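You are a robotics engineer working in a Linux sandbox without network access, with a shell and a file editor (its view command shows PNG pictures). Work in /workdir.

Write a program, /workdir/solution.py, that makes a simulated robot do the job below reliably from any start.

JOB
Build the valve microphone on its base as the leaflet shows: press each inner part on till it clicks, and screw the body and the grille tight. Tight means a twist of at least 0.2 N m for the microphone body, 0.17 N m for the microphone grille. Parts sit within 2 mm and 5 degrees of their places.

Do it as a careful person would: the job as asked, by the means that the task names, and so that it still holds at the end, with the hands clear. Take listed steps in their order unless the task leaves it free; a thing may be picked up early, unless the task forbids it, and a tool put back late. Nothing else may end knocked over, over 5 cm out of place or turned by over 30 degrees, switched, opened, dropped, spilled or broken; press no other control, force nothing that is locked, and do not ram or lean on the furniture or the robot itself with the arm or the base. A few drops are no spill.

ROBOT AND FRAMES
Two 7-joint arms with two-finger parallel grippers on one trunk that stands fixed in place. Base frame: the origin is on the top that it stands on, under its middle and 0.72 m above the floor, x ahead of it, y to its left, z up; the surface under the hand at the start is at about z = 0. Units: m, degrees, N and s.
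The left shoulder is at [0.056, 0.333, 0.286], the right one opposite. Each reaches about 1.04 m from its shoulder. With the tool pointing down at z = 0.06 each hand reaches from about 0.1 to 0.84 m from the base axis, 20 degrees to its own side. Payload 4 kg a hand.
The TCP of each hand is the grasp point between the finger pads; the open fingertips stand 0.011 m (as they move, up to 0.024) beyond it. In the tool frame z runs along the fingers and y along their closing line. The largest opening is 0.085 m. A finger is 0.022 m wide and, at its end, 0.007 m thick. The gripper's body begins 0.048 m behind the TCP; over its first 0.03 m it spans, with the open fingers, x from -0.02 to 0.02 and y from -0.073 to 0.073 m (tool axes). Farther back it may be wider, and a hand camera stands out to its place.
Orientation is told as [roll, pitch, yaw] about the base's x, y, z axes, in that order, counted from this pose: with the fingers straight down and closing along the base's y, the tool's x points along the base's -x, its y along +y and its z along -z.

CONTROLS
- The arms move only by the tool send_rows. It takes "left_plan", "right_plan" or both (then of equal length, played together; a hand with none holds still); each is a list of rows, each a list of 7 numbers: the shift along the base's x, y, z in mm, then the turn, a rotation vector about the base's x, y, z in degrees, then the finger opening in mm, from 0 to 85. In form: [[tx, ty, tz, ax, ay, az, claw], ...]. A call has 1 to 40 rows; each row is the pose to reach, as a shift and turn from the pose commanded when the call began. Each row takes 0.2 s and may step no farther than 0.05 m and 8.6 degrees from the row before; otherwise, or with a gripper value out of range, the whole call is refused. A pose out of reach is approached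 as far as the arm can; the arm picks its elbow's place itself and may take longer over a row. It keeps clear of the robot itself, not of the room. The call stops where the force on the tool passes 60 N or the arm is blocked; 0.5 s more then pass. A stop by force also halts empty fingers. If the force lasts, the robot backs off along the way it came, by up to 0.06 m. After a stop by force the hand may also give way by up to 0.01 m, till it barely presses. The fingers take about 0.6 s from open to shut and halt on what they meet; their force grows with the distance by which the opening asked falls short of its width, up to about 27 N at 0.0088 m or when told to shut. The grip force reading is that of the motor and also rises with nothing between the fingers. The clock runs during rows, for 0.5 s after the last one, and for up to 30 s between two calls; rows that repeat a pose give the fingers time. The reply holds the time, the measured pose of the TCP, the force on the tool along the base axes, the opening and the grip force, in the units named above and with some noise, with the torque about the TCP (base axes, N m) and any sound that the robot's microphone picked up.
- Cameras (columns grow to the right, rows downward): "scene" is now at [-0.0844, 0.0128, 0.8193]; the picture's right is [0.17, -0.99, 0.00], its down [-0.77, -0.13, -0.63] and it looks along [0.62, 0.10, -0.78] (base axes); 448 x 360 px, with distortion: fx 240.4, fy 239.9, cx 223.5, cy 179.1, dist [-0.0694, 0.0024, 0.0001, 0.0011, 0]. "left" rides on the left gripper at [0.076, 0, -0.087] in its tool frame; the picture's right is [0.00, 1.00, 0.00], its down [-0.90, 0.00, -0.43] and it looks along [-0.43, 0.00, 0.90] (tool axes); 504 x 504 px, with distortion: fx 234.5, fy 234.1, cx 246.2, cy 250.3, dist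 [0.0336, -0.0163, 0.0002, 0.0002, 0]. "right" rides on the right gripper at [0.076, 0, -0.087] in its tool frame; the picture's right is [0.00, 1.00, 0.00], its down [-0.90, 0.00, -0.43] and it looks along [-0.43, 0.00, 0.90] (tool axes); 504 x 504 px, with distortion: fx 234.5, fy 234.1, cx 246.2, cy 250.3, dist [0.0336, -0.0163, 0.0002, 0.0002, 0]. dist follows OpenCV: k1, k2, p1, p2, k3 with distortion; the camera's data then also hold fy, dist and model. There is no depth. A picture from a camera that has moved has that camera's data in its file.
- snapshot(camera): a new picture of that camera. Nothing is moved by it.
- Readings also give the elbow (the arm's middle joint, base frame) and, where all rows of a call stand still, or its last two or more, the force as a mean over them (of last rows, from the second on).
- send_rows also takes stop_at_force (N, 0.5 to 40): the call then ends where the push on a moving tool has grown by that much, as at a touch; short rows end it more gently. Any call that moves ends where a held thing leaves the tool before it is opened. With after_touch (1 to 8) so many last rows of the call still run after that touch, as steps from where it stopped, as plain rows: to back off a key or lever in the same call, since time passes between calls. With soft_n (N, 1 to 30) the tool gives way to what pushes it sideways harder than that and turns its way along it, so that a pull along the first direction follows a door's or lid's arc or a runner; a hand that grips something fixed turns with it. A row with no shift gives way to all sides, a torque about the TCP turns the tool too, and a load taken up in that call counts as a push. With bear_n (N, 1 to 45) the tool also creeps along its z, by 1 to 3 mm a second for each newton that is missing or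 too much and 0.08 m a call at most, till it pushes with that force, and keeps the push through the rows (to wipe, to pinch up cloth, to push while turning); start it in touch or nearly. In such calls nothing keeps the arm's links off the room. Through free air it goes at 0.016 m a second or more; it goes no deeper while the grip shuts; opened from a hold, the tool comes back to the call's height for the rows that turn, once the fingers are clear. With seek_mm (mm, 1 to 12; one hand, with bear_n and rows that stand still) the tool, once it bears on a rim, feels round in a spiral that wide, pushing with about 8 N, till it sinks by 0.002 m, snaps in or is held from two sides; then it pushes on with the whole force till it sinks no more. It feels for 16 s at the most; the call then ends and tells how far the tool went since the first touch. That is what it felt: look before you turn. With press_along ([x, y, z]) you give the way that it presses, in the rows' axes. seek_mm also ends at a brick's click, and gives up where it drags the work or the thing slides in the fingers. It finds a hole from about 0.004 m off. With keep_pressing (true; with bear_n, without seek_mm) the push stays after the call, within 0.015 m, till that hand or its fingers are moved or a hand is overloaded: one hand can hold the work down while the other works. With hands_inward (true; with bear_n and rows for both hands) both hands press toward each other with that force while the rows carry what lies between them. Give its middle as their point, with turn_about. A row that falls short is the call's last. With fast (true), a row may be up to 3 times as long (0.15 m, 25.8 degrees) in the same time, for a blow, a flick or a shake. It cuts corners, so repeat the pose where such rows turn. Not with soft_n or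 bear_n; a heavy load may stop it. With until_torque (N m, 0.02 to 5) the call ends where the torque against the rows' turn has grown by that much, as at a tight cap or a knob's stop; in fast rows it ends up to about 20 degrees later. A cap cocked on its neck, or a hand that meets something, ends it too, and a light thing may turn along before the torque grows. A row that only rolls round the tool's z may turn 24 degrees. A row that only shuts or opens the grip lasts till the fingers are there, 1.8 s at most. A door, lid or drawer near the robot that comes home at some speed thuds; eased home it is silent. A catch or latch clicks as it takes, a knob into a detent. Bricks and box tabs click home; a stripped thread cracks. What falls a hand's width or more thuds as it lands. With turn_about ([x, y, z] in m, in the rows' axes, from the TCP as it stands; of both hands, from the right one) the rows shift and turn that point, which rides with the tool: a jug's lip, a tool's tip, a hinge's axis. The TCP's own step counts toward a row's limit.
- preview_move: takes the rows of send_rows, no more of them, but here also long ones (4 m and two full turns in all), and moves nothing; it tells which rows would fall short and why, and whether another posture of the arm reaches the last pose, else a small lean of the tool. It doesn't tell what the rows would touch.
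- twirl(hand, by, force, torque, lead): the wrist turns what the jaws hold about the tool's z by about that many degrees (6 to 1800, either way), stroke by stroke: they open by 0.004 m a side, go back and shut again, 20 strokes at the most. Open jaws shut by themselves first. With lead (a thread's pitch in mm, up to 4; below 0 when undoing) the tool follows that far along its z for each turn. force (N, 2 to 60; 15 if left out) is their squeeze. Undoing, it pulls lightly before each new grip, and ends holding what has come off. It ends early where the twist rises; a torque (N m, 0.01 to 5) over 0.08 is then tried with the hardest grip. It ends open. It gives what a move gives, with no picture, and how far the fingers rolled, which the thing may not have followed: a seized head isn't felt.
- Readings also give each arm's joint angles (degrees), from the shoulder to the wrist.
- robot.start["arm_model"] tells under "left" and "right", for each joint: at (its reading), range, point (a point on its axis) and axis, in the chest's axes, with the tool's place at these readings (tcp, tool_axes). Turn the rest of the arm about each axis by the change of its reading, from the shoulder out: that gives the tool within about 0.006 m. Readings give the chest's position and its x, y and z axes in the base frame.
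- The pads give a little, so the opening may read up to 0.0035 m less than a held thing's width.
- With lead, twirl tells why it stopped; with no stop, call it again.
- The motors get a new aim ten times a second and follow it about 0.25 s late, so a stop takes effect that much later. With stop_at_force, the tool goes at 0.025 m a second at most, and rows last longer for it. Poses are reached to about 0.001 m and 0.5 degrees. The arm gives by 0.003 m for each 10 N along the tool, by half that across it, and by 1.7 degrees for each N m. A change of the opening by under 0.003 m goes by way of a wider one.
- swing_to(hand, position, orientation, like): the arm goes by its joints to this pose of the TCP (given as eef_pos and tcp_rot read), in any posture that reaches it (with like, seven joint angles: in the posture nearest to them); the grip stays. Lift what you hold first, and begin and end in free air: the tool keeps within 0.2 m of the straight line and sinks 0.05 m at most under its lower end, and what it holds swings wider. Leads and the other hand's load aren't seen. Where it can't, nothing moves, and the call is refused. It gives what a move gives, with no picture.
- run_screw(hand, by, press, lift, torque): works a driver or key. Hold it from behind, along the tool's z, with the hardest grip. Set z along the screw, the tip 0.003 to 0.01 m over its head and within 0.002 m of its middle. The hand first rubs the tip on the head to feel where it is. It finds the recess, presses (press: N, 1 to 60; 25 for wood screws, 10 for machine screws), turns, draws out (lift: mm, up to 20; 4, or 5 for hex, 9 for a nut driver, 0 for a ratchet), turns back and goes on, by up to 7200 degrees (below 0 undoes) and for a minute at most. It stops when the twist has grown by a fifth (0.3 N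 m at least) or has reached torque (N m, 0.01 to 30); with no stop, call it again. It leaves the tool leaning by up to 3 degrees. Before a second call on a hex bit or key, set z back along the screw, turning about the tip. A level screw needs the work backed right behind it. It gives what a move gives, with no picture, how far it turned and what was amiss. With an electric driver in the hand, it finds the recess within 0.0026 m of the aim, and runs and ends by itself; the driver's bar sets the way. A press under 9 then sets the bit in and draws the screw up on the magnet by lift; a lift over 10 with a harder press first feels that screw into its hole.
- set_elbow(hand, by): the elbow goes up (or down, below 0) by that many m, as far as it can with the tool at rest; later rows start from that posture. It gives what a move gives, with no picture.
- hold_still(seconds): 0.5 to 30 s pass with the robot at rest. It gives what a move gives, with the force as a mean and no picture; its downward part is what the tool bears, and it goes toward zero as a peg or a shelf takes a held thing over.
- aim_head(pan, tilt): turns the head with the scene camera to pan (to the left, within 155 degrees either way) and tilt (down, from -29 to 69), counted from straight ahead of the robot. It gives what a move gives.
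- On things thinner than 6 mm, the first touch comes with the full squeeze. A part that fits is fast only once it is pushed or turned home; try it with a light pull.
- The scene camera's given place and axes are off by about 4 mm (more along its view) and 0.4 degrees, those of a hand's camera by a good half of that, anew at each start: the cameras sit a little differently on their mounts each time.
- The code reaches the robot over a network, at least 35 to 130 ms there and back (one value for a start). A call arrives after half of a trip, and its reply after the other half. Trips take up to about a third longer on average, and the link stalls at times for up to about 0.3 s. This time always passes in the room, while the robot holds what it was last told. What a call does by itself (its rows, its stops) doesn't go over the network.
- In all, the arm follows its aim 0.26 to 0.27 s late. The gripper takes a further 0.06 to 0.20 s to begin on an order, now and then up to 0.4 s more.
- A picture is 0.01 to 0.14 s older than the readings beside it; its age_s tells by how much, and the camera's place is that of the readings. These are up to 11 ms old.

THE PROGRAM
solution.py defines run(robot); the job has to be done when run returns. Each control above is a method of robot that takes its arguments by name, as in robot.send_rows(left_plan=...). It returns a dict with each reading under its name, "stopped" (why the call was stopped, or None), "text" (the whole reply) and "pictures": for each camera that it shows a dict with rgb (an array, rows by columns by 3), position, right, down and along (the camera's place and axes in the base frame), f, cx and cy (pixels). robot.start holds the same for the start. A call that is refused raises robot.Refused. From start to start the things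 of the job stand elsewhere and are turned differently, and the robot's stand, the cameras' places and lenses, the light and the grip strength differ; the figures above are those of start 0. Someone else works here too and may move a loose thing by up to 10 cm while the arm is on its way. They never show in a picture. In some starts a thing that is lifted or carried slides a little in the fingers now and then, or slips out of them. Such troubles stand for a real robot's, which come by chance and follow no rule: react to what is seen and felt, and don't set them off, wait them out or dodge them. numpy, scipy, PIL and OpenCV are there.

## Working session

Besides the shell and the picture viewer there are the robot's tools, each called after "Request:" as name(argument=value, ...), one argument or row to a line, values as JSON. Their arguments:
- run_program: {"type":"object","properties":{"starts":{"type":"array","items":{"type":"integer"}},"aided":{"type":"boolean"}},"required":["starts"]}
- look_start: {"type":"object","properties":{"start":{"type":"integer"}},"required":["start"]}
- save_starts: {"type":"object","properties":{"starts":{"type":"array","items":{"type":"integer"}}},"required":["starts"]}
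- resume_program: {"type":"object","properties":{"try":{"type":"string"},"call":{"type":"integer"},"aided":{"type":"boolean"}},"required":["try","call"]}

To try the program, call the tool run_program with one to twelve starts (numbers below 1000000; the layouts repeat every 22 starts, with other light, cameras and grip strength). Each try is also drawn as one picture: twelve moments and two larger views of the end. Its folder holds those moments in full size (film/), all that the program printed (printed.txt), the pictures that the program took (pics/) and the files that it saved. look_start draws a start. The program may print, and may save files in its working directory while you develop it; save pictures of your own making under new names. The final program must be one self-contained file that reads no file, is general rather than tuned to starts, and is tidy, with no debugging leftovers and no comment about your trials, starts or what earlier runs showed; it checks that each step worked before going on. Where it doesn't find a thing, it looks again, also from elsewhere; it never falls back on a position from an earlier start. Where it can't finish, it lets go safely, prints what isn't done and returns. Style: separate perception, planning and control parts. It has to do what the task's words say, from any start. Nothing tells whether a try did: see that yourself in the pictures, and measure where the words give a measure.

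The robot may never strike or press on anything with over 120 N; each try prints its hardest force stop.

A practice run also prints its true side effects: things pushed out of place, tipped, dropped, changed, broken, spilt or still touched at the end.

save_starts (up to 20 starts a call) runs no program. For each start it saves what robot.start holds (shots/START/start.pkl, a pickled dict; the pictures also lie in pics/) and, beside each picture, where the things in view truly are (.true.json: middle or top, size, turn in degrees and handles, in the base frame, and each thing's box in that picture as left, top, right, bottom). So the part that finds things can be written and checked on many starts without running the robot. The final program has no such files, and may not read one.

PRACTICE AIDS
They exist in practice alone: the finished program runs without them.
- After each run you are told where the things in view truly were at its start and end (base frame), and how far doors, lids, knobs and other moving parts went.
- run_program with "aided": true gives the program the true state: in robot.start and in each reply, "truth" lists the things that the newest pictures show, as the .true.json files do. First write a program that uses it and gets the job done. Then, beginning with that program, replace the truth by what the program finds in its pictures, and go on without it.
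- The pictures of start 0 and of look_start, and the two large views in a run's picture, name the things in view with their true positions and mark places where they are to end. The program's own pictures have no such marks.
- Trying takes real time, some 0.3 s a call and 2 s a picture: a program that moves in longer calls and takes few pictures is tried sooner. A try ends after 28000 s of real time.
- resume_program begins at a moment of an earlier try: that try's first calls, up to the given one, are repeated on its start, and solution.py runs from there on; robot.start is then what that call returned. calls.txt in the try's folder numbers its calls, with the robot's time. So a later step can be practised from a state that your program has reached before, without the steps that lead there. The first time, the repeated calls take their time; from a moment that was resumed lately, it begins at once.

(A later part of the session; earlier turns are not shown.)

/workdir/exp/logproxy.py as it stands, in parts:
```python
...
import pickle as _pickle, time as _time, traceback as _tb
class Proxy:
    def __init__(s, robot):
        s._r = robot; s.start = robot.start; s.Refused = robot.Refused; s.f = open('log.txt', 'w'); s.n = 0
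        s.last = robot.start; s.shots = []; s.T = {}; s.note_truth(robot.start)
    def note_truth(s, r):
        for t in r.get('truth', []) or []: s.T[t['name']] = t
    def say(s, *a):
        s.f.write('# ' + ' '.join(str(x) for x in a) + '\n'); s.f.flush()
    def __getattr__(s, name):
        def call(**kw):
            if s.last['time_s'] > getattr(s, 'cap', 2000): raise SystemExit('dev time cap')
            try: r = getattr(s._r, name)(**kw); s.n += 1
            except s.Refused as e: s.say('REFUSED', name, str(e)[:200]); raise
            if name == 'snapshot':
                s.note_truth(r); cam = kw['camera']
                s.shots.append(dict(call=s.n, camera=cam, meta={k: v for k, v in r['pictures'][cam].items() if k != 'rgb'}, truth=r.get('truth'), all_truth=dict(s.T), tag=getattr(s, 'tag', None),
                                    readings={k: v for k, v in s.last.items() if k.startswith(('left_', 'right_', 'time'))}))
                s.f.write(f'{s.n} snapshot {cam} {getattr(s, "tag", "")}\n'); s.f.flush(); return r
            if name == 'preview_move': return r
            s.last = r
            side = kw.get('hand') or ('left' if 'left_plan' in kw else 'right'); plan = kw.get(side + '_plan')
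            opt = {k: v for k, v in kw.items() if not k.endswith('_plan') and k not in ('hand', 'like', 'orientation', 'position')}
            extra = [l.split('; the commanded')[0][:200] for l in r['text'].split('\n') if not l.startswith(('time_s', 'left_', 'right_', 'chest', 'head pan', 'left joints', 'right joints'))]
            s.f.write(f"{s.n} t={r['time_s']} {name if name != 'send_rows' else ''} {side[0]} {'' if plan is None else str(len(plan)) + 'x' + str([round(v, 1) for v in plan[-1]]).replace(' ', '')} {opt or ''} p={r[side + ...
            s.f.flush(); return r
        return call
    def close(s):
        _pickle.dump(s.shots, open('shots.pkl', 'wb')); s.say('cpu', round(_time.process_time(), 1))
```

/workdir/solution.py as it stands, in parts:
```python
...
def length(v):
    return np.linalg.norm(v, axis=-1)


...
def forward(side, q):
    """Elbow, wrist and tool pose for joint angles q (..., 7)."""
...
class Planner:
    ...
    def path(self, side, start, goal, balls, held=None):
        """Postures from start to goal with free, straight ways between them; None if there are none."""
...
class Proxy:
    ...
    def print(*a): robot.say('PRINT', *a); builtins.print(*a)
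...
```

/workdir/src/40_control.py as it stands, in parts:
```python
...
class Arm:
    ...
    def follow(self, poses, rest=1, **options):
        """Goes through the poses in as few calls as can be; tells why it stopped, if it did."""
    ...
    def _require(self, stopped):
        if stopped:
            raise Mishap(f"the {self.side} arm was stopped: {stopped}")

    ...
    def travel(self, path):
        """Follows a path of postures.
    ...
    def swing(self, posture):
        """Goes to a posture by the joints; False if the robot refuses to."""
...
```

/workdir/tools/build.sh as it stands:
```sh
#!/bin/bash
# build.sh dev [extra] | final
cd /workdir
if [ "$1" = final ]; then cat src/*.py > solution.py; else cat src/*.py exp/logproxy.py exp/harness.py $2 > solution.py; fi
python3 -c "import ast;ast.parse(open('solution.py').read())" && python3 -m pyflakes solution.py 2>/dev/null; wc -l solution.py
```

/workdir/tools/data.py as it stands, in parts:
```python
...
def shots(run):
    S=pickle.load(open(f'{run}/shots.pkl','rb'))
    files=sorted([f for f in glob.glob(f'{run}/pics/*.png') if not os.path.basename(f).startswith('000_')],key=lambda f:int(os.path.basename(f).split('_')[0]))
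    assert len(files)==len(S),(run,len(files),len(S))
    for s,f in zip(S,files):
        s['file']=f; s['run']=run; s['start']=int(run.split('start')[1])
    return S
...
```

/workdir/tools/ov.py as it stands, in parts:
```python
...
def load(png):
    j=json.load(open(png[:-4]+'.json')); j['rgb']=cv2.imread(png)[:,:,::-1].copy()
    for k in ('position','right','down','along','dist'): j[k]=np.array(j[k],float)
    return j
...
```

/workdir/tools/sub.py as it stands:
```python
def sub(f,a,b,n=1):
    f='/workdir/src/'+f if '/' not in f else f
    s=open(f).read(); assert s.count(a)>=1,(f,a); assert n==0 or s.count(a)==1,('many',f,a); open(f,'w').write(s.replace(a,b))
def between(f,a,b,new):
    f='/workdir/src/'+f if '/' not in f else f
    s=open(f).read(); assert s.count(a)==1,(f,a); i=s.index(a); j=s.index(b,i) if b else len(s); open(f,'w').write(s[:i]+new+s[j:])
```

Request:
run_program(
  starts=[95,97,100,103,105,106,107,108,109,110,111,114],
  aided=true,
)

```text
start 95: the program ran to its end; ended at 0 s after 0 calls; force stops 0; side effects: none; picture: runs/015_start95/film.png
truly, at the start (base frame, m): microphone base middle [0.164, -0.138, 0.018], turned -88.0 degrees; output transformer middle [0.189, 0.021, 0.017], turned 146.0 degrees; round circuit board middle [0.329, 0.265, 0.01], turned 169.0 degrees; microphone valve middle [0.166, 0.283, 0.027], turned -19.0 degrees; valve damper middle [0.115, 0.059, 0.008], turned 46.0 degrees; microphone body middle [0.384, -0.434, 0.026], turned 90.0 degrees; capsule mount middle [0.291, -0.315, 0.011], turned 54.0 degrees; microphone capsule middle [0.192, -0.322, 0.024], turned 148.0 degrees; microphone grille middle [0.305, -0.062, 0.037], turned 143.0 degrees; microphone leaflet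 middle [0.504, -0.035, 0.133], turned -103.0 degrees; microphone shell board middle [0.22, -0.43, 0.01], turned -90.0 degrees; microphone insides board middle [0.22, 0.19, 0.009], turned -90.0 degrees
truly, at the end (base frame, m): microphone base middle [0.164, -0.138, 0.018], turned -88.0 degrees; output transformer middle [0.189, 0.021, 0.017], turned 146.0 degrees; round circuit board middle [0.329, 0.265, 0.01], turned 169.0 degrees; microphone valve middle [0.166, 0.283, 0.027], turned -19.0 degrees; valve damper middle [0.115, 0.059, 0.008], turned 46.0 degrees; microphone body middle [0.384, -0.434, 0.026], turned 90.0 degrees; capsule mount middle [0.291, -0.315, 0.011], turned 54.0 degrees; microphone capsule middle [0.192, -0.322, 0.024], turned 148.0 degrees; microphone grille middle [0.305, -0.062, 0.037], turned 143.0 degrees; microphone leaflet middle [0.504, -0.035, 0.133], turned -103.0 degrees; microphone shell board middle [0.22, -0.43, 0.01], turned -90.0 degrees; microphone insides board middle [0.22, 0.19, 0.009], turned -90.0 degrees
CRASH TypeError("'>' not supported between instances of 'float' and 'function'")

start 97: the program ran to its end; ended at 0 s after 0 calls; force stops 0; side effects: none; picture: runs/015_start97/film.png
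truly, at the start (base frame, m): microphone base middle [0.605, 0.202, 0.018], turned -176.0 degrees; output transformer middle [0.657, 0.06, 0.017], turned -62.0 degrees; round circuit board middle [0.728, 0.342, 0.01], turned -112.0 degrees; microphone valve middle [0.724, 0.089, 0.01], turned -92.0 degrees; valve damper middle [0.825, 0.275, 0.008], turned 179.0 degrees; microphone body middle [0.438, 0.114, 0.057], turned -156.0 degrees; capsule mount middle [0.365, 0.034, 0.011], turned -77.0 degrees; microphone capsule middle [0.525, 0.094, 0.024], turned -149.0 degrees; microphone grille middle [0.482, 0.012, 0.037], turned -66.0 degrees; microphone leaflet middle [0.564, -0.17, 0.133], turned -172.0 degrees; microphone shell board middle [0.254, 0.208, 0.01], turned 167.0 degrees
truly, at the end (base frame, m): microphone base middle [0.605, 0.202, 0.018], turned -176.0 degrees; output transformer middle [0.657, 0.06, 0.017], turned -62.0 degrees; round circuit board middle [0.728, 0.342, 0.01], turned -112.0 degrees; microphone valve middle [0.724, 0.089, 0.01], turned -92.0 degrees; valve damper middle [0.825, 0.275, 0.008], turned 179.0 degrees; microphone body middle [0.438, 0.114, 0.057], turned -156.0 degrees; capsule mount middle [0.365, 0.034, 0.011], turned -77.0 degrees; microphone capsule middle [0.525, 0.094, 0.024], turned -149.0 degrees; microphone grille middle [0.482, 0.012, 0.037], turned -66.0 degrees; microphone leaflet middle [0.564, -0.17, 0.133], turned -172.0 degrees; microphone shell board middle [0.254, 0.208, 0.01], turned 167.0 degrees
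CRASH TypeError("'>' not supported between instances of 'float' and 'function'")

start 100: the program ran to its end; ended at 0 s after 0 calls; force stops 0; side effects: none; picture: runs/015_start100/film.png
truly, at the start (base frame, m): microphone base middle [0.286, -0.023, 0.018], turned 71.0 degrees; output transformer middle [0.064, 0.213, 0.017], turned 163.0 degrees; round circuit board middle [0.203, 0.389, 0.01], turned 19.0 degrees; microphone valve middle [0.356, 0.218, 0.027], turned -34.0 degrees; valve damper middle [0.089, 0.128, 0.008], turned -169.0 degrees; microphone body middle [0.264, -0.172, 0.057], turned -14.0 degrees; capsule mount middle [0.238, -0.263, 0.02], turned -100.0 degrees; microphone capsule middle [0.062, -0.167, 0.024], turned -27.0 degrees; microphone grille middle [0.371, -0.283, 0.037], turned 31.0 degrees; microphone leaflet middle [0.514, 0.084, 0.133], turned -89.0 degrees; microphone shell board middle [0.22, -0.33, 0.01], turned -90.0 degrees; microphone insides board middle [0.227, 0.297, 0.009], turned -87.0 degrees
truly, at the end (base frame, m): microphone base middle [0.286, -0.023, 0.018], turned 71.0 degrees; output transformer middle [0.064, 0.213, 0.017], turned 163.0 degrees; round circuit board middle [0.203, 0.389, 0.01], turned 19.0 degrees; microphone valve middle [0.356, 0.218, 0.027], turned -34.0 degrees; valve damper middle [0.089, 0.128, 0.008], turned -169.0 degrees; microphone body middle [0.264, -0.172, 0.057], turned -14.0 degrees; capsule mount middle [0.238, -0.263, 0.02], turned -100.0 degrees; microphone capsule middle [0.062, -0.167, 0.024], turned -27.0 degrees; microphone grille middle [0.371, -0.283, 0.037], turned 31.0 degrees; microphone leaflet middle [0.514, 0.084, 0.133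], turned -89.0 degrees; microphone shell board middle [0.22, -0.33, 0.01], turned -90.0 degrees; microphone insides board middle [0.227, 0.297, 0.009], turned -87.0 degrees
CRASH TypeError("'>' not supported between instances of 'float' and 'function'")

start 103: the program ran to its end; ended at 0 s after 0 calls; force stops 0; side effects: none; picture: runs/015_start103/film.png
truly, at the start (base frame, m): microphone base middle [0.087, -0.186, 0.018], turned 98.0 degrees; output transformer middle [0.224, 0.222, 0.017], turned -21.0 degrees; round circuit board middle [0.211, 0.097, 0.019], turned -91.0 degrees; microphone valve middle [0.149, -0.021, 0.027], turned 80.0 degrees; valve damper middle [0.334, 0.185, 0.008], turned 68.0 degrees; microphone body middle [0.26, -0.417, 0.057], turned 34.0 degrees; microphone capsule middle [0.248, -0.325, 0.024], turned -143.0 degrees; microphone grille middle [0.361, -0.218, 0.037], turned 67.0 degrees; microphone leaflet middle [0.545, -0.222, 0.133], turned -80.0 degrees; microphone shell board middle [0.157, -0.583, 0.01], turned -82.0 degrees; microphone insides board middle [0.22, 0.09, 0.009], turned -90.0 degrees
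truly, at the end (base frame, m): microphone base middle [0.087, -0.186, 0.018], turned 98.0 degrees; output transformer middle [0.224, 0.222, 0.017], turned -21.0 degrees; round circuit board middle [0.211, 0.097, 0.019], turned -91.0 degrees; microphone valve middle [0.149, -0.021, 0.027], turned 80.0 degrees; valve damper middle [0.334, 0.185, 0.008], turned 68.0 degrees; microphone body middle [0.26, -0.417, 0.057], turned 34.0 degrees; microphone capsule middle [0.248, -0.325, 0.024], turned -143.0 degrees; microphone grille middle [0.361, -0.218, 0.037], turned 67.0 degrees; microphone leaflet middle [0.545, -0.222, 0.133], turned -80.0 degrees; microphone shell board middle [0.157, -0.583, 0.01], turned -82.0 degrees; microphone insides board middle [0.22, 0.09, 0.009], turned -90.0 degrees
CRASH TypeError("'>' not supported between instances of 'float' and 'function'")

start 105: the program ran to its end; ended at 0 s after 0 calls; force stops 0; side effects: none; picture: runs/015_start105/film.png
truly, at the start (base frame, m): microphone base middle [0.589, 0.246, 0.018], turned 10.0 degrees; output transformer middle [0.916, 0.182, 0.026], turned -14.0 degrees; round circuit board middle [0.483, -0.007, 0.01], turned -108.0 degrees; microphone valve middle [0.74, 0.29, 0.027], turned 41.0 degrees; valve damper middle [0.824, 0.257, 0.008], turned 168.0 degrees; microphone body middle [0.218, -0.036, 0.026], turned -175.0 degrees; capsule mount middle [0.145, 0.221, 0.017], turned 128.0 degrees; microphone capsule middle [0.324, 0.052, 0.024], turned -115.0 degrees; microphone grille middle [0.411, 0.092, 0.037], turned -28.0 degrees; microphone leaflet middle [0.508, -0.181, 0.133], turned -170.0 degrees; microphone shell board middle [0.21, 0.129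, 0.01], turned -180.0 degrees
truly, at the end (base frame, m): microphone base middle [0.589, 0.246, 0.018], turned 10.0 degrees; output transformer middle [0.916, 0.182, 0.026], turned -14.0 degrees; round circuit board middle [0.483, -0.007, 0.01], turned -108.0 degrees; microphone valve middle [0.74, 0.29, 0.027], turned 41.0 degrees; valve damper middle [0.824, 0.257, 0.008], turned 168.0 degrees; microphone body middle [0.218, -0.036, 0.026], turned -175.0 degrees; capsule mount middle [0.145, 0.221, 0.017], turned 128.0 degrees; microphone capsule middle [0.324, 0.052, 0.024], turned -115.0 degrees; microphone grille middle [0.411, 0.092, 0.037], turned -28.0 degrees; microphone leaflet middle [0.508, -0.181, 0.133], turned -170.0 degrees; microphone shell board middle [0.21, 0.129, 0.01], turned -180.0 degrees
CRASH TypeError("'>' not supported between instances of 'float' and 'function'")

start 106: the program ran to its end; ended at 0 s after 0 calls; force stops 0; side effects: none; picture: runs/015_start106/film.png
truly, at the start (base frame, m): microphone base middle [0.41, 0.228, 0.018], turned -17.0 degrees; output transformer middle [0.727, 0.246, 0.017], turned -4.0 degrees; round circuit board middle [0.88, 0.077, 0.01], turned 171.0 degrees; microphone valve middle [0.51, 0.023, 0.027], turned 92.0 degrees; valve damper middle [0.385, 0.081, 0.008], turned 150.0 degrees; microphone body middle [-0.018, 0.169, 0.057], turned 31.0 degrees; capsule mount middle [0.155, 0.254, 0.015], turned -54.0 degrees; microphone capsule middle [0.371, -0.002, 0.024], turned -151.0 degrees; microphone grille middle [0.295, 0.018, 0.037], turned 83.0 degrees; microphone leaflet middle [0.532, -0.194, 0.133], turned 180.0 degrees; microphone shell board middle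 [0.128, 0.148, 0.01], turned -173.0 degrees
truly, at the end (base frame, m): microphone base middle [0.41, 0.228, 0.018], turned -17.0 degrees; output transformer middle [0.727, 0.246, 0.017], turned -4.0 degrees; round circuit board middle [0.88, 0.077, 0.01], turned 171.0 degrees; microphone valve middle [0.51, 0.023, 0.027], turned 92.0 degrees; valve damper middle [0.385, 0.081, 0.008], turned 150.0 degrees; microphone body middle [-0.018, 0.169, 0.057], turned 31.0 degrees; capsule mount middle [0.155, 0.254, 0.015], turned -54.0 degrees; microphone capsule middle [0.371, -0.002, 0.024], turned -151.0 degrees; microphone grille middle [0.295, 0.018, 0.037], turned 83.0 degrees; microphone leaflet middle [0.532, -0.194, 0.133], turned 180.0 degrees; microphone shell board middle [0.128, 0.148, 0.01], turned -173.0 degrees
CRASH TypeError("'>' not supported between instances of 'float' and 'function'")

start 107: the program ran to its end; ended at 0 s after 0 calls; force stops 0; side effects: none; picture: runs/015_start107/film.png
truly, at the start (base frame, m): microphone base middle [0.523, 0.129, 0.018], turned -178.0 degrees; output transformer middle [0.505, -0.137, 0.017], turned -79.0 degrees; round circuit board middle [0.359, -0.126, 0.019], turned 79.0 degrees; microphone valve middle [0.351, -0.045, 0.027], turned -144.0 degrees; valve damper middle [0.273, -0.228, 0.014], turned 96.0 degrees; microphone body middle [0.887, 0.238, 0.057], turned 81.0 degrees; capsule mount middle [0.734, 0.432, 0.017], turned -4.0 degrees; microphone capsule middle [0.597, 0.396, 0.024], turned -101.0 degrees; microphone grille middle [0.792, 0.098, 0.037], turned -12.0 degrees; microphone insides board middle [0.276, -0.12, 0.009], turned 45.0 degrees; microphone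 leaflet middle [0.246, 0.227, 0.133], turned 36.0 degrees
truly, at the end (base frame, m): microphone base middle [0.523, 0.129, 0.018], turned -178.0 degrees; output transformer middle [0.505, -0.137, 0.017], turned -79.0 degrees; round circuit board middle [0.359, -0.126, 0.019], turned 79.0 degrees; microphone valve middle [0.351, -0.045, 0.027], turned -144.0 degrees; valve damper middle [0.273, -0.228, 0.014], turned 96.0 degrees; microphone body middle [0.887, 0.238, 0.057], turned 81.0 degrees; capsule mount middle [0.734, 0.432, 0.017], turned -4.0 degrees; microphone capsule middle [0.597, 0.396, 0.024], turned -101.0 degrees; microphone grille middle [0.792, 0.098, 0.037], turned -12.0 degrees; microphone insides board middle [0.276, -0.12, 0.009], turned 45.0 degrees; microphone leaflet middle [0.246, 0.227, 0.133], turned 36.0 degrees
CRASH TypeError("'>' not supported between instances of 'float' and 'function'")

start 108: the program ran to its end; ended at 0 s after 0 calls; force stops 0; side effects: none; picture: runs/015_start108/film.png
truly, at the start (base frame, m): microphone base middle [0.468, 0.063, 0.018], turned 25.0 degrees; output transformer middle [0.642, 0.124, 0.02], turned -13.0 degrees; round circuit board middle [0.891, 0.027, 0.01], turned 51.0 degrees; microphone valve middle [0.57, 0.257, 0.027], turned 21.0 degrees; valve damper middle [0.731, 0.06, 0.017], turned 146.0 degrees; microphone body middle [0.239, 0.305, 0.026], turned 159.0 degrees; capsule mount middle [0.238, 0.089, 0.011], turned -139.0 degrees; microphone capsule middle [0.312, 0.067, 0.024], turned 20.0 degrees; microphone grille middle [0.172, 0.011, 0.037], turned -72.0 degrees; microphone leaflet middle [0.495, -0.173, 0.133], turned 177.0 degrees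; microphone insides board middle [0.74, 0.13, 0.009], turned 180.0 degrees
truly, at the end (base frame, m): microphone base middle [0.468, 0.063, 0.018], turned 25.0 degrees; output transformer middle [0.642, 0.124, 0.02], turned -13.0 degrees; round circuit board middle [0.891, 0.027, 0.01], turned 51.0 degrees; microphone valve middle [0.57, 0.257, 0.027], turned 21.0 degrees; valve damper middle [0.731, 0.06, 0.017], turned 146.0 degrees; microphone body middle [0.239, 0.305, 0.026], turned 159.0 degrees; capsule mount middle [0.238, 0.089, 0.011], turned -139.0 degrees; microphone capsule middle [0.312, 0.067, 0.024], turned 20.0 degrees; microphone grille middle [0.172, 0.011, 0.037], turned -72.0 degrees; microphone leaflet middle [0.495, -0.173, 0.133], turned 177.0 degrees; microphone insides board middle [0.74, 0.13, 0.009], turned 180.0 degrees
CRASH TypeError("'>' not supported between instances of 'float' and 'function'")

start 109: the program ran to its end; ended at 0 s after 0 calls; force stops 0; side effects: none; picture: runs/015_start109/film.png
truly, at the start (base frame, m): microphone base middle [0.491, -0.086, 0.018], turned -93.0 degrees; output transformer middle [0.324, -0.328, 0.017], turned -101.0 degrees; round circuit board middle [0.559, -0.305, 0.01], turned 141.0 degrees; microphone valve middle [0.529, -0.449, 0.027], turned -30.0 degrees; valve damper middle [0.351, -0.234, 0.008], turned 77.0 degrees; microphone body middle [0.402, 0.042, 0.057], turned 169.0 degrees; capsule mount middle [0.496, 0.117, 0.016], turned 60.0 degrees; microphone capsule middle [0.543, 0.051, 0.024], turned -133.0 degrees; microphone grille middle [0.375, 0.267, 0.046], turned 59.0 degrees; microphone leaflet middle [0.184, -0.047, 0.133], turned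 87.0 degrees; microphone shell board middle [0.423, 0.203, 0.01], turned 74.0 degrees; microphone insides board middle [0.432, -0.443, 0.009], turned 91.0 degrees
truly, at the end (base frame, m): microphone base middle [0.491, -0.086, 0.018], turned -93.0 degrees; output transformer middle [0.324, -0.328, 0.017], turned -101.0 degrees; round circuit board middle [0.559, -0.305, 0.01], turned 141.0 degrees; microphone valve middle [0.529, -0.449, 0.027], turned -30.0 degrees; valve damper middle [0.351, -0.234, 0.008], turned 77.0 degrees; microphone body middle [0.402, 0.042, 0.057], turned 169.0 degrees; capsule mount middle [0.496, 0.117, 0.016], turned 60.0 degrees; microphone capsule middle [0.543, 0.051, 0.024], turned -133.0 degrees; microphone grille middle [0.375, 0.267, 0.046], turned 59.0 degrees; microphone leaflet middle [0.184, -0.047, 0.133], turned 87.0 degrees; microphone shell board middle [0.423, 0.203, 0.01], turned 74.0 degrees; microphone insides board middle [0.432, -0.443, 0.009], turned 91.0 degrees
CRASH TypeError("'>' not supported between instances of 'float' and 'function'")

start 110: the program ran to its end; ended at 0 s after 0 calls; force stops 0; side effects: none; picture: runs/015_start110/film.png
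truly, at the start (base frame, m): microphone base middle [0.583, 0.27, 0.018], turned -2.0 degrees; output transformer middle [0.83, 0.319, 0.017], turned -167.0 degrees; round circuit board middle [0.77, 0.173, 0.01], turned 152.0 degrees; valve damper middle [0.595, 0.018, 0.008], turned 131.0 degrees; microphone body middle [0.399, 0.327, 0.057], turned -36.0 degrees; capsule mount middle [0.338, 0.236, 0.011], turned 136.0 degrees; microphone capsule middle [0.341, 0.127, 0.033], turned 45.0 degrees; microphone grille middle [0.367, 0.053, 0.046], turned -142.0 degrees; microphone shell board middle [0.342, 0.122, 0.01], turned -176.0 degrees
truly, at the end (base frame, m): microphone base middle [0.583, 0.27, 0.018], turned -2.0 degrees; output transformer middle [0.83, 0.319, 0.017], turned -167.0 degrees; round circuit board middle [0.77, 0.173, 0.01], turned 152.0 degrees; valve damper middle [0.595, 0.018, 0.008], turned 131.0 degrees; microphone body middle [0.399, 0.327, 0.057], turned -36.0 degrees; capsule mount middle [0.338, 0.236, 0.011], turned 136.0 degrees; microphone capsule middle [0.341, 0.127, 0.033], turned 45.0 degrees; microphone grille middle [0.367, 0.053, 0.046], turned -142.0 degrees; microphone shell board middle [0.342, 0.122, 0.01], turned -176.0 degrees
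CRASH TypeError("'>' not supported between instances of 'float' and 'function'")

start 111: the program ran to its end; ended at 0 s after 0 calls; force stops 0; side effects: none; picture: runs/015_start111/film.png
truly, at the start (base frame, m): microphone base middle [0.489, 0.2, 0.018], turned 112.0 degrees; output transformer middle [0.667, 0.132, 0.017], turned -173.0 degrees; round circuit board middle [0.748, 0.176, 0.019], turned -156.0 degrees; microphone valve middle [0.799, 0.278, 0.027], turned 128.0 degrees; valve damper middle [0.944, 0.135, 0.008], turned -37.0 degrees; microphone body middle [0.394, 0.049, 0.057], turned -35.0 degrees; capsule mount middle [0.264, 0.019, 0.011], turned -77.0 degrees; microphone capsule middle [0.31, 0.19, 0.024], turned -113.0 degrees; microphone grille middle [0.201, 0.281, 0.037], turned 111.0 degrees; microphone leaflet middle [0.609, -0.194, 0.133], turned 179.0 degrees; microphone shell board middle [0.219, 0.126, 0.01], turned 180.0 degrees
truly, at the end (base frame, m): microphone base middle [0.489, 0.2, 0.018], turned 112.0 degrees; output transformer middle [0.667, 0.132, 0.017], turned -173.0 degrees; round circuit board middle [0.748, 0.176, 0.019], turned -156.0 degrees; microphone valve middle [0.799, 0.278, 0.027], turned 128.0 degrees; valve damper middle [0.944, 0.135, 0.008], turned -37.0 degrees; microphone body middle [0.394, 0.049, 0.057], turned -35.0 degrees; capsule mount middle [0.264, 0.019, 0.011], turned -77.0 degrees; microphone capsule middle [0.31, 0.19, 0.024], turned -113.0 degrees; microphone grille middle [0.201, 0.281, 0.037], turned 111.0 degrees; microphone leaflet middle [0.609, -0.194, 0.133], turned 179.0 degrees; microphone shell board middle [0.219, 0.126, 0.01], turned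 180.0 degrees
CRASH TypeError("'>' not supported between instances of 'float' and 'function'")

start 114: the program ran to its end; ended at 0 s after 0 calls; force stops 0; side effects: none; picture: runs/015_start114/film.png
truly, at the start (base frame, m): microphone base middle [0.509, -0.021, 0.018], turned 67.0 degrees; output transformer middle [0.276, -0.249, 0.02], turned -29.0 degrees; round circuit board middle [0.12, -0.141, 0.014], turned 47.0 degrees; microphone valve middle [0.331, -0.225, 0.027], turned -24.0 degrees; valve damper middle [0.402, 0.086, 0.008], turned -63.0 degrees; microphone body middle [0.684, 0.264, 0.066], turned -41.0 degrees; capsule mount middle [0.699, 0.182, 0.02], turned -58.0 degrees; microphone capsule middle [0.461, 0.201, 0.024], turned -28.0 degrees; microphone grille middle [0.538, 0.165, 0.037], turned 148.0 degrees; microphone leaflet middle [0.224, 0.207, 0.133], turned 44.0 degrees; microphone shell board middle [0.692, 0.263, 0.01], turned 27.0 degrees; microphone insides board middle [0.239, -0.15, 0.009], turned 44.0 degrees
truly, at the end (base frame, m): microphone base middle [0.509, -0.021, 0.018], turned 67.0 degrees; output transformer middle [0.276, -0.249, 0.02], turned -29.0 degrees; round circuit board middle [0.12, -0.141, 0.014], turned 47.0 degrees; microphone valve middle [0.331, -0.225, 0.027], turned -24.0 degrees; valve damper middle [0.402, 0.086, 0.008], turned -63.0 degrees; microphone body middle [0.684, 0.264, 0.066], turned -41.0 degrees; capsule mount middle [0.699, 0.182, 0.02], turned -58.0 degrees; microphone capsule middle [0.461, 0.201, 0.024], turned -28.0 degrees; microphone grille middle [0.538, 0.165, 0.037], turned 148.0 degrees; microphone leaflet middle [0.224, 0.207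, 0.133], turned 44.0 degrees; microphone shell board middle [0.692, 0.263, 0.01], turned 27.0 degrees; microphone insides board middle [0.239, -0.15, 0.009], turned 44.0 degrees
CRASH TypeError("'>' not supported between instances of 'float' and 'function'")
```

```bash
cd /workdir && sed -i "s/getattr(s, 'cap', 2000)/CAP/" exp/logproxy.py && sed -i "s/^class Proxy:/CAP = 2100\nclass Proxy:\n    tag = ''/" exp/logproxy.py && echo "CAP = 110" > exp/cap.py && tools/build.sh dev exp/cap.py
```

```text
2092 solution.py
```

Request:
run_program(
  starts=[111],
  aided=true,
)

```text
start 111: the program ran to its end; ended at 112 s after 25 calls; force stops 0; side effects: none; picture: runs/016_start111/film.png
truly, at the start (base frame, m): microphone base middle [0.489, 0.2, 0.018], turned 112.0 degrees; output transformer middle [0.667, 0.132, 0.017], turned -173.0 degrees; round circuit board middle [0.748, 0.176, 0.019], turned -156.0 degrees; microphone valve middle [0.799, 0.278, 0.027], turned 128.0 degrees; valve damper middle [0.944, 0.135, 0.008], turned -37.0 degrees; microphone body middle [0.394, 0.049, 0.057], turned -35.0 degrees; capsule mount middle [0.264, 0.019, 0.011], turned -77.0 degrees; microphone capsule middle [0.31, 0.19, 0.024], turned -113.0 degrees; microphone grille middle [0.201, 0.281, 0.037], turned 111.0 degrees; microphone leaflet middle [0.609, -0.194, 0.133], turned 179.0 degrees; microphone shell board middle [0.219, 0.126, 0.01], turned 180.0 degrees
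truly, at the end (base frame, m): microphone base middle [0.489, 0.2, 0.018], turned 112.0 degrees; output transformer middle [0.667, 0.132, 0.017], turned -173.0 degrees; round circuit board middle [0.748, 0.176, 0.019], turned -156.0 degrees; microphone valve middle [0.799, 0.278, 0.027], turned 128.0 degrees; valve damper middle [0.944, 0.135, 0.008], turned -37.0 degrees; microphone body middle [0.394, 0.049, 0.057], turned -35.0 degrees; capsule mount middle [0.264, 0.019, 0.011], turned -77.0 degrees; microphone capsule middle [0.31, 0.19, 0.024], turned -113.0 degrees; microphone grille middle [0.201, 0.281, 0.037], turned 111.0 degrees; microphone insides board middle [0.811, 0.126, 0.009], turned 171.0 degrees
CRASH SystemExit('dev time cap')
```

```bash
cd /workdir && cut -c1-250 runs/016_start111/log.txt | head -42; tools/build.sh dev
```

```text
1 t=1.3  l 3x[0.0,0.0,74.7,0.0,0.0,0.0,85.0]  p=[0.4841,0.4513,0.4001] r=[0.0,-0.1,0.0] F=[0.5,0.4,-0.4] M=[-0.02,-0.02,0.01] o=0.0854 q=[21,24,63,70,-22,98,-144] 
2 t=3.0  r 5x[0.0,0.0,150.8,0.0,0.0,0.0,85.0]  p=[0.46,-0.0502,0.4015] r=[0.1,-0.1,0.0] F=[-0.5,0.6,0.2] M=[-0.02,-0.02,-0.03] o=0.0853 q=[23,26,-23,57,10,98,138] 
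3 t=11.0 swing_to l   p=[0.1636,0.716,0.3942] r=[-0.2,5.1,-104.8] F=[-0.9,0.2,0.4] M=[-0.02,-0.04,0.0] o=0.0854 q=[-76,8,-2,82,0,85,0] 
4 t=18.8 swing_to r   p=[0.1636,-0.7161,0.3943] r=[0.0,5.1,105.0] F=[0.0,-0.2,-0.1] M=[-0.03,0.0,0.0] o=0.0853 q=[-75,8,0,82,0,85,0] 
5 t=20.2 aim_head r  {'pan': 0,'tilt': 59} p=[0.1636,-0.7161,0.3943] r=[0.0,5.1,105.0] F=[-0.5,0.2,-0.1] M=[0.0,0.02,0.02] o=0.0853 q=[-75,8,0,82,0,85,0] 
6 snapshot scene scene
7 t=31.5 swing_to r   p=[0.552,-0.4417,0.3474] r=[8.4,9.2,-148.0] F=[0.4,0.3,1.0] M=[0.0,0.0,0.03] o=0.0853 q=[-13,17,0,79,-1,71,45] 
8 t=35.1 swing_to r   p=[0.4521,0.1241,0.2946] r=[19.9,1.6,-42.9] F=[0.5,0.4,0.2] M=[-0.01,-0.01,-0.01] o=0.0853 q=[49,27,0,77,-1,56,89] 
9 t=36.9  r 6x[10.3,13.2,-86.7,0.1,0.1,0.2,85.0]  p=[0.4621,0.1389,0.2083] r=[20.0,1.7,-42.5] F=[0.2,-0.1,-0.1] M=[-0.03,-0.01,0.01] o=0.0853 q=[48,33,-1,83,-1,44,89] 
10 snapshot right look microphone base
11 t=42.2  r 16x[-43.7,-21.9,-30.1,39.2,23.6,-74.8,85.0]  p=[0.4181,0.1154,0.1781] r=[0.0,40.0,-128.7] F=[-0.1,0.2,0.0] M=[0.02,0.02,0.01] o=0.0853 q=[48,26,-5,117,-33,-3,34] 
12 snapshot right look microphone base
13 t=47.3  r 16x[-0.2,48.8,29.8,14.1,43.4,-73.9,85.0]  p=[0.4185,0.1647,0.2076] r=[-19.8,1.8,146.0] F=[0.0,1.1,-0.4] M=[0.0,-0.03,0.0] o=0.0853 q=[86,40,54,86,-44,53,-56] 
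14 snapshot right look microphone base
# searched 12.4s missing ['transformer', 'board', 'valve', 'damper', 'body', 'mount', 'capsule', 'grille'] hints [('body', 1.09), ('transformer', 1.0), ('capsule', 1.11), ('valve', 1.1)] unsearched 400
# searched 4.3s missing ['transformer', 'board', 'valve', 'damper', 'body', 'mount', 'capsule', 'grille'] hints [('body', 1.09), ('transformer', 1.0), ('capsule', 1.11), ('valve', 1.1), ('board', 0.9)] unsearched 377
# searched 3.9s missing ['transformer', 'board', 'valve', 'damper', 'body', 'mount', 'capsule', 'grille'] hints [('body', 1.09), ('transformer', 1.0), ('capsule', 1.11), ('valve', 1.1), ('board', 0.9)] unsearched 372
# calibrated right True [2.4, 1.4, 1.6] [-0.08, 0.11, 0.08] err=[-0.5, 0.2, -0.5] tilt 0/0
15 t=74.6 swing_to r   p=[0.7021,-0.3424,0.4345] r=[-33.1,25.3,121.3] F=[-0.3,-0.1,0.9] M=[0.01,-0.01,0.03] o=0.0853 q=[0,17,1,76,0,46,-50] 
16 t=77.8 swing_to r   p=[0.3854,-0.8181,0.6678] r=[-20.7,59.8,100.3] F=[-0.1,-0.5,-0.3] M=[-0.01,-0.03,0.03] o=0.0853 q=[-46,2,12,68,-2,48,-10] 
17 t=80.6 swing_to r   p=[0.1634,-0.716,0.3947] r=[-0.1,4.8,104.9] F=[0.0,-0.5,0.7] M=[0.01,0.02,0.0] o=0.0853 q=[-76,8,-1,82,0,85,0] 
18 t=83.5 swing_to l   p=[0.435,0.5522,0.3019] r=[1.5,2.0,-108.3] F=[0.2,0.4,-0.9] M=[0.01,-0.01,-0.02] o=0.0854 q=[-33,16,-3,88,1,73,-42] 
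19 t=86.4 swing_to l   p=[0.4982,0.2236,0.2073] r=[0.1,-0.1,-111.9] F=[-1.0,-1.3,-0.3] M=[0.0,-0.03,0.05] o=0.0854 q=[14,25,0,94,0,61,-81] 
20 snapshot left look microphone base
21 t=91.6  l 16x[16.7,-29.3,-0.0,0.1,-0.1,-84.7,85.0]  p=[0.5149,0.1957,0.2078] r=[-0.2,0.2,163.4] F=[0.1,-0.5,-0.5] M=[0.01,-0.02,0.04] o=0.0854 q=[4,29,-19,89,10,64,-9] 
22 snapshot left look microphone base
23 t=96.5  l 16x[-29.6,-21.7,-0.5,0.1,0.3,-85.3,85.0]  p=[0.4854,0.1732,0.2063] r=[0.4,-0.1,78.2] F=[0.3,0.0,-0.6] M=[-0.03,0.0,0.01] o=0.0854 q=[-6,31,-40,92,22,65,62] 
24 snapshot left look microphone base
#   hint transformer 1.0 FOUND err=[0.6, -0.7, -0.5] tilt 0/0
#   hint board 0.9 FOUND err=[0.2, 0.4, 0.0] tilt 0/0
# searched 3.8s missing ['valve', 'damper', 'body', 'mount', 'capsule', 'grille'] hints [('body', 1.09), ('capsule', 1.11), ('valve', 1.1), ('grille', 0.56), ('mount', 0.82)] unsearched 363
#   hint capsule 1.11 FOUND err=[-0.3, -0.1, 0.0] tilt 0/0
# searched 3.1s missing ['valve', 'damper', 'body', 'mount', 'grille'] hints [('body', 1.09), ('valve', 1.1), ('grille', 0.56), ('mount', 0.82)] unsearched 354
# searched 4.2s missing ['valve', 'damper', 'body', 'mount', 'grille'] hints [('body', 1.09), ('valve', 1.1), ('grille', 0.56), ('mount', 0.82), ('grille', 0.62)] unsearched 350
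# calibrated left True [-0.4, 1.4, 1.1] [-0.07, -0.02, -0.02] err=[-0.2, 0.1, -0.5] tilt 0/0
# ====== output transformer {'name': 'output transformer', 'centre': [0.667, 0.132, 0.017], 'size': [0.03, 0.03, 0.033], 'yaw': -173.0, 'tilt': 0, 'foot_top_z': [0.0, 0.033]}
25 t=111.8 swing_to l   p=[0.6628,0.4191,0.167] r=[0.1,20.1,176.0] F=[-0.2,-0.4,0.3] M=[0.01,0.02,0.02] o=0.0854 q=[-11,35,0,88,-8,38,21] 
# Traceback (most recent call last):
  File "solution.py", line 2087, in run
    try: _run(robot)
         ~~~~^^^^^^^
  File "solution.py", line 2008, in run
2091 solution.py
```

```bash
cd /workdir && python3 - <<'EOF'
import sys; sys.path.insert(0,'/workdir/tools')
from sub import *
between('40_control.py','def along_postures','class Arm','''def swings(side, start, end):
    """Postures that cut the way from one posture to another into stretches without a wide bow or a dip."""
    points = forward(side, np.linspace(start, end, 9))[2].p
    bow = length(points - np.linspace(points[0], points[-1], 9)).max()
    if bow < 0.14 and points[:, 2].min() > points[[0, -1], 2].min() - 0.03:
        return [end]
    return swings(side, start, (start + end) / 2) + swings(side, (start + end) / 2, end)


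''')
between('40_control.py','    def travel','        if self.part is None and abs','''    def travel(self, path):
        """Follows a path of postures: by the joints, which keeps the elbow up, or else by rows."""
        for start, end in zip(path, path[1:]):
            for posture in swings(self.side, start, end):
                if not self.swing(posture):
                    rows = np.linspace(self.posture, posture, 2 + int(np.abs(posture - self.posture).sum() / 2.5))
                    self._require(self.follow(forward(self.side, rows[1:])[2]))
''')
EOF
tools/build.sh dev; cat > dev/smoke.py <<'EOF'
# kinematic mock: checks that the built solution gets through its first calls
import os,sys,pickle,numpy as np,tempfile
os.environ['OPENBLAS_NUM_THREADS']='1'
src=open('/workdir/solution.py').read(); G={}; exec(compile(src,'solution.py','exec'),G)
sys.path.insert(0,'/workdir/tools'); os.chdir('/workdir'); from data import *
S=shots('runs/013_start89'); P=[pic(s) for s in S[:8]]; start=pickle.load(open('shots/1/start.pkl','rb')); os.chdir(tempfile.mkdtemp())
from scipy.spatial.transform import Rotation as Ro
class R:
    class Refused(Exception): pass
    def __init__(s): s.start=start; s.r=dict(start,text='',stopped=None); s.n=0
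    def send_rows(s,**k):
        side='left' if 'left_plan' in k else 'right'; row=k[side+'_plan'][-1]; r=s.r=dict(s.r)
        r[side+'_eef_pos']=list(np.array(r[side+'_eef_pos'])+np.array(row[:3])/1000); r[side+'_opening']=row[6]/1000
        r[side+'_tcp_rot']=list((Ro.from_rotvec(row[3:6],degrees=True)*Ro.from_euler('xyz',r[side+'_tcp_rot'],degrees=True)).as_euler('xyz',degrees=True)); return r
    def swing_to(s,hand,position,orientation,like):
        s.n+=1
        if s.n%4==0: raise s.Refused('mock')
        r=s.r=dict(s.r); r[hand+'_eef_pos']=position; r[hand+'_tcp_rot']=orientation; r[hand+'_joint angles']=like; return r
    def aim_head(s,**k): return s.r
    def snapshot(s,camera): return dict(pictures={camera:P[0] if camera=='scene' else P[1]})
G['run'](R())
if os.path.exists('log.txt'): print(''.join(l[:150].rstrip()+'\n' for l in open('log.txt').readlines()[-8:]))
EOF
ls shots | head -3; python3 dev/smoke.py
```

```text
2085 solution.py
0
1
10
Giving up: the right camera could not be calibrated on the base.
Not mounted: output transformer, round circuit board, microphone valve, valve damper, microphone body, capsule mount, microphone capsule, microphone grille.
23 t=0.0 swing_to l   p=[0.16348588172668282,0.716214568470044,0.3941825442670575] r=[0.0,4.999999999999995,-104.99999999999999] F=[-0.4,-0.1,-0.2] M=
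# REFUSED swing_to mock
24 t=0.0  r 40x[281.1,-356.7,181.7,7.4,-6.1,-46.4,85.0]  p=[np.float64(0.6948275960225702),np.float64(-0.2269220100588418),np.float64(0.35991321051611
25 t=0.0  r 11x[12.0,-124.1,51.9,1.0,-2.2,-11.9,85.0]  p=[np.float64(0.7067851744306756),np.float64(-0.35104717047654765),np.float64(0.411809147282087
26 t=0.0 swing_to r   p=[0.3857892564342076,-0.8176089583951751,0.667595120785569] r=[-20.656842693358413,60.0147577711431,100.00538377659367] F=[0.1,
27 t=0.0 swing_to r   p=[0.16348588172668282,-0.716214568470044,0.3941825442670575] r=[0.0,4.999999999999995,105.00000000000001] F=[0.1,-0.2,0.4] M=[0
# PRINT Not mounted: output transformer, round circuit board, microphone valve, valve damper, microphone body, capsule mount, microphone capsule, micr
# cpu 16.3
```

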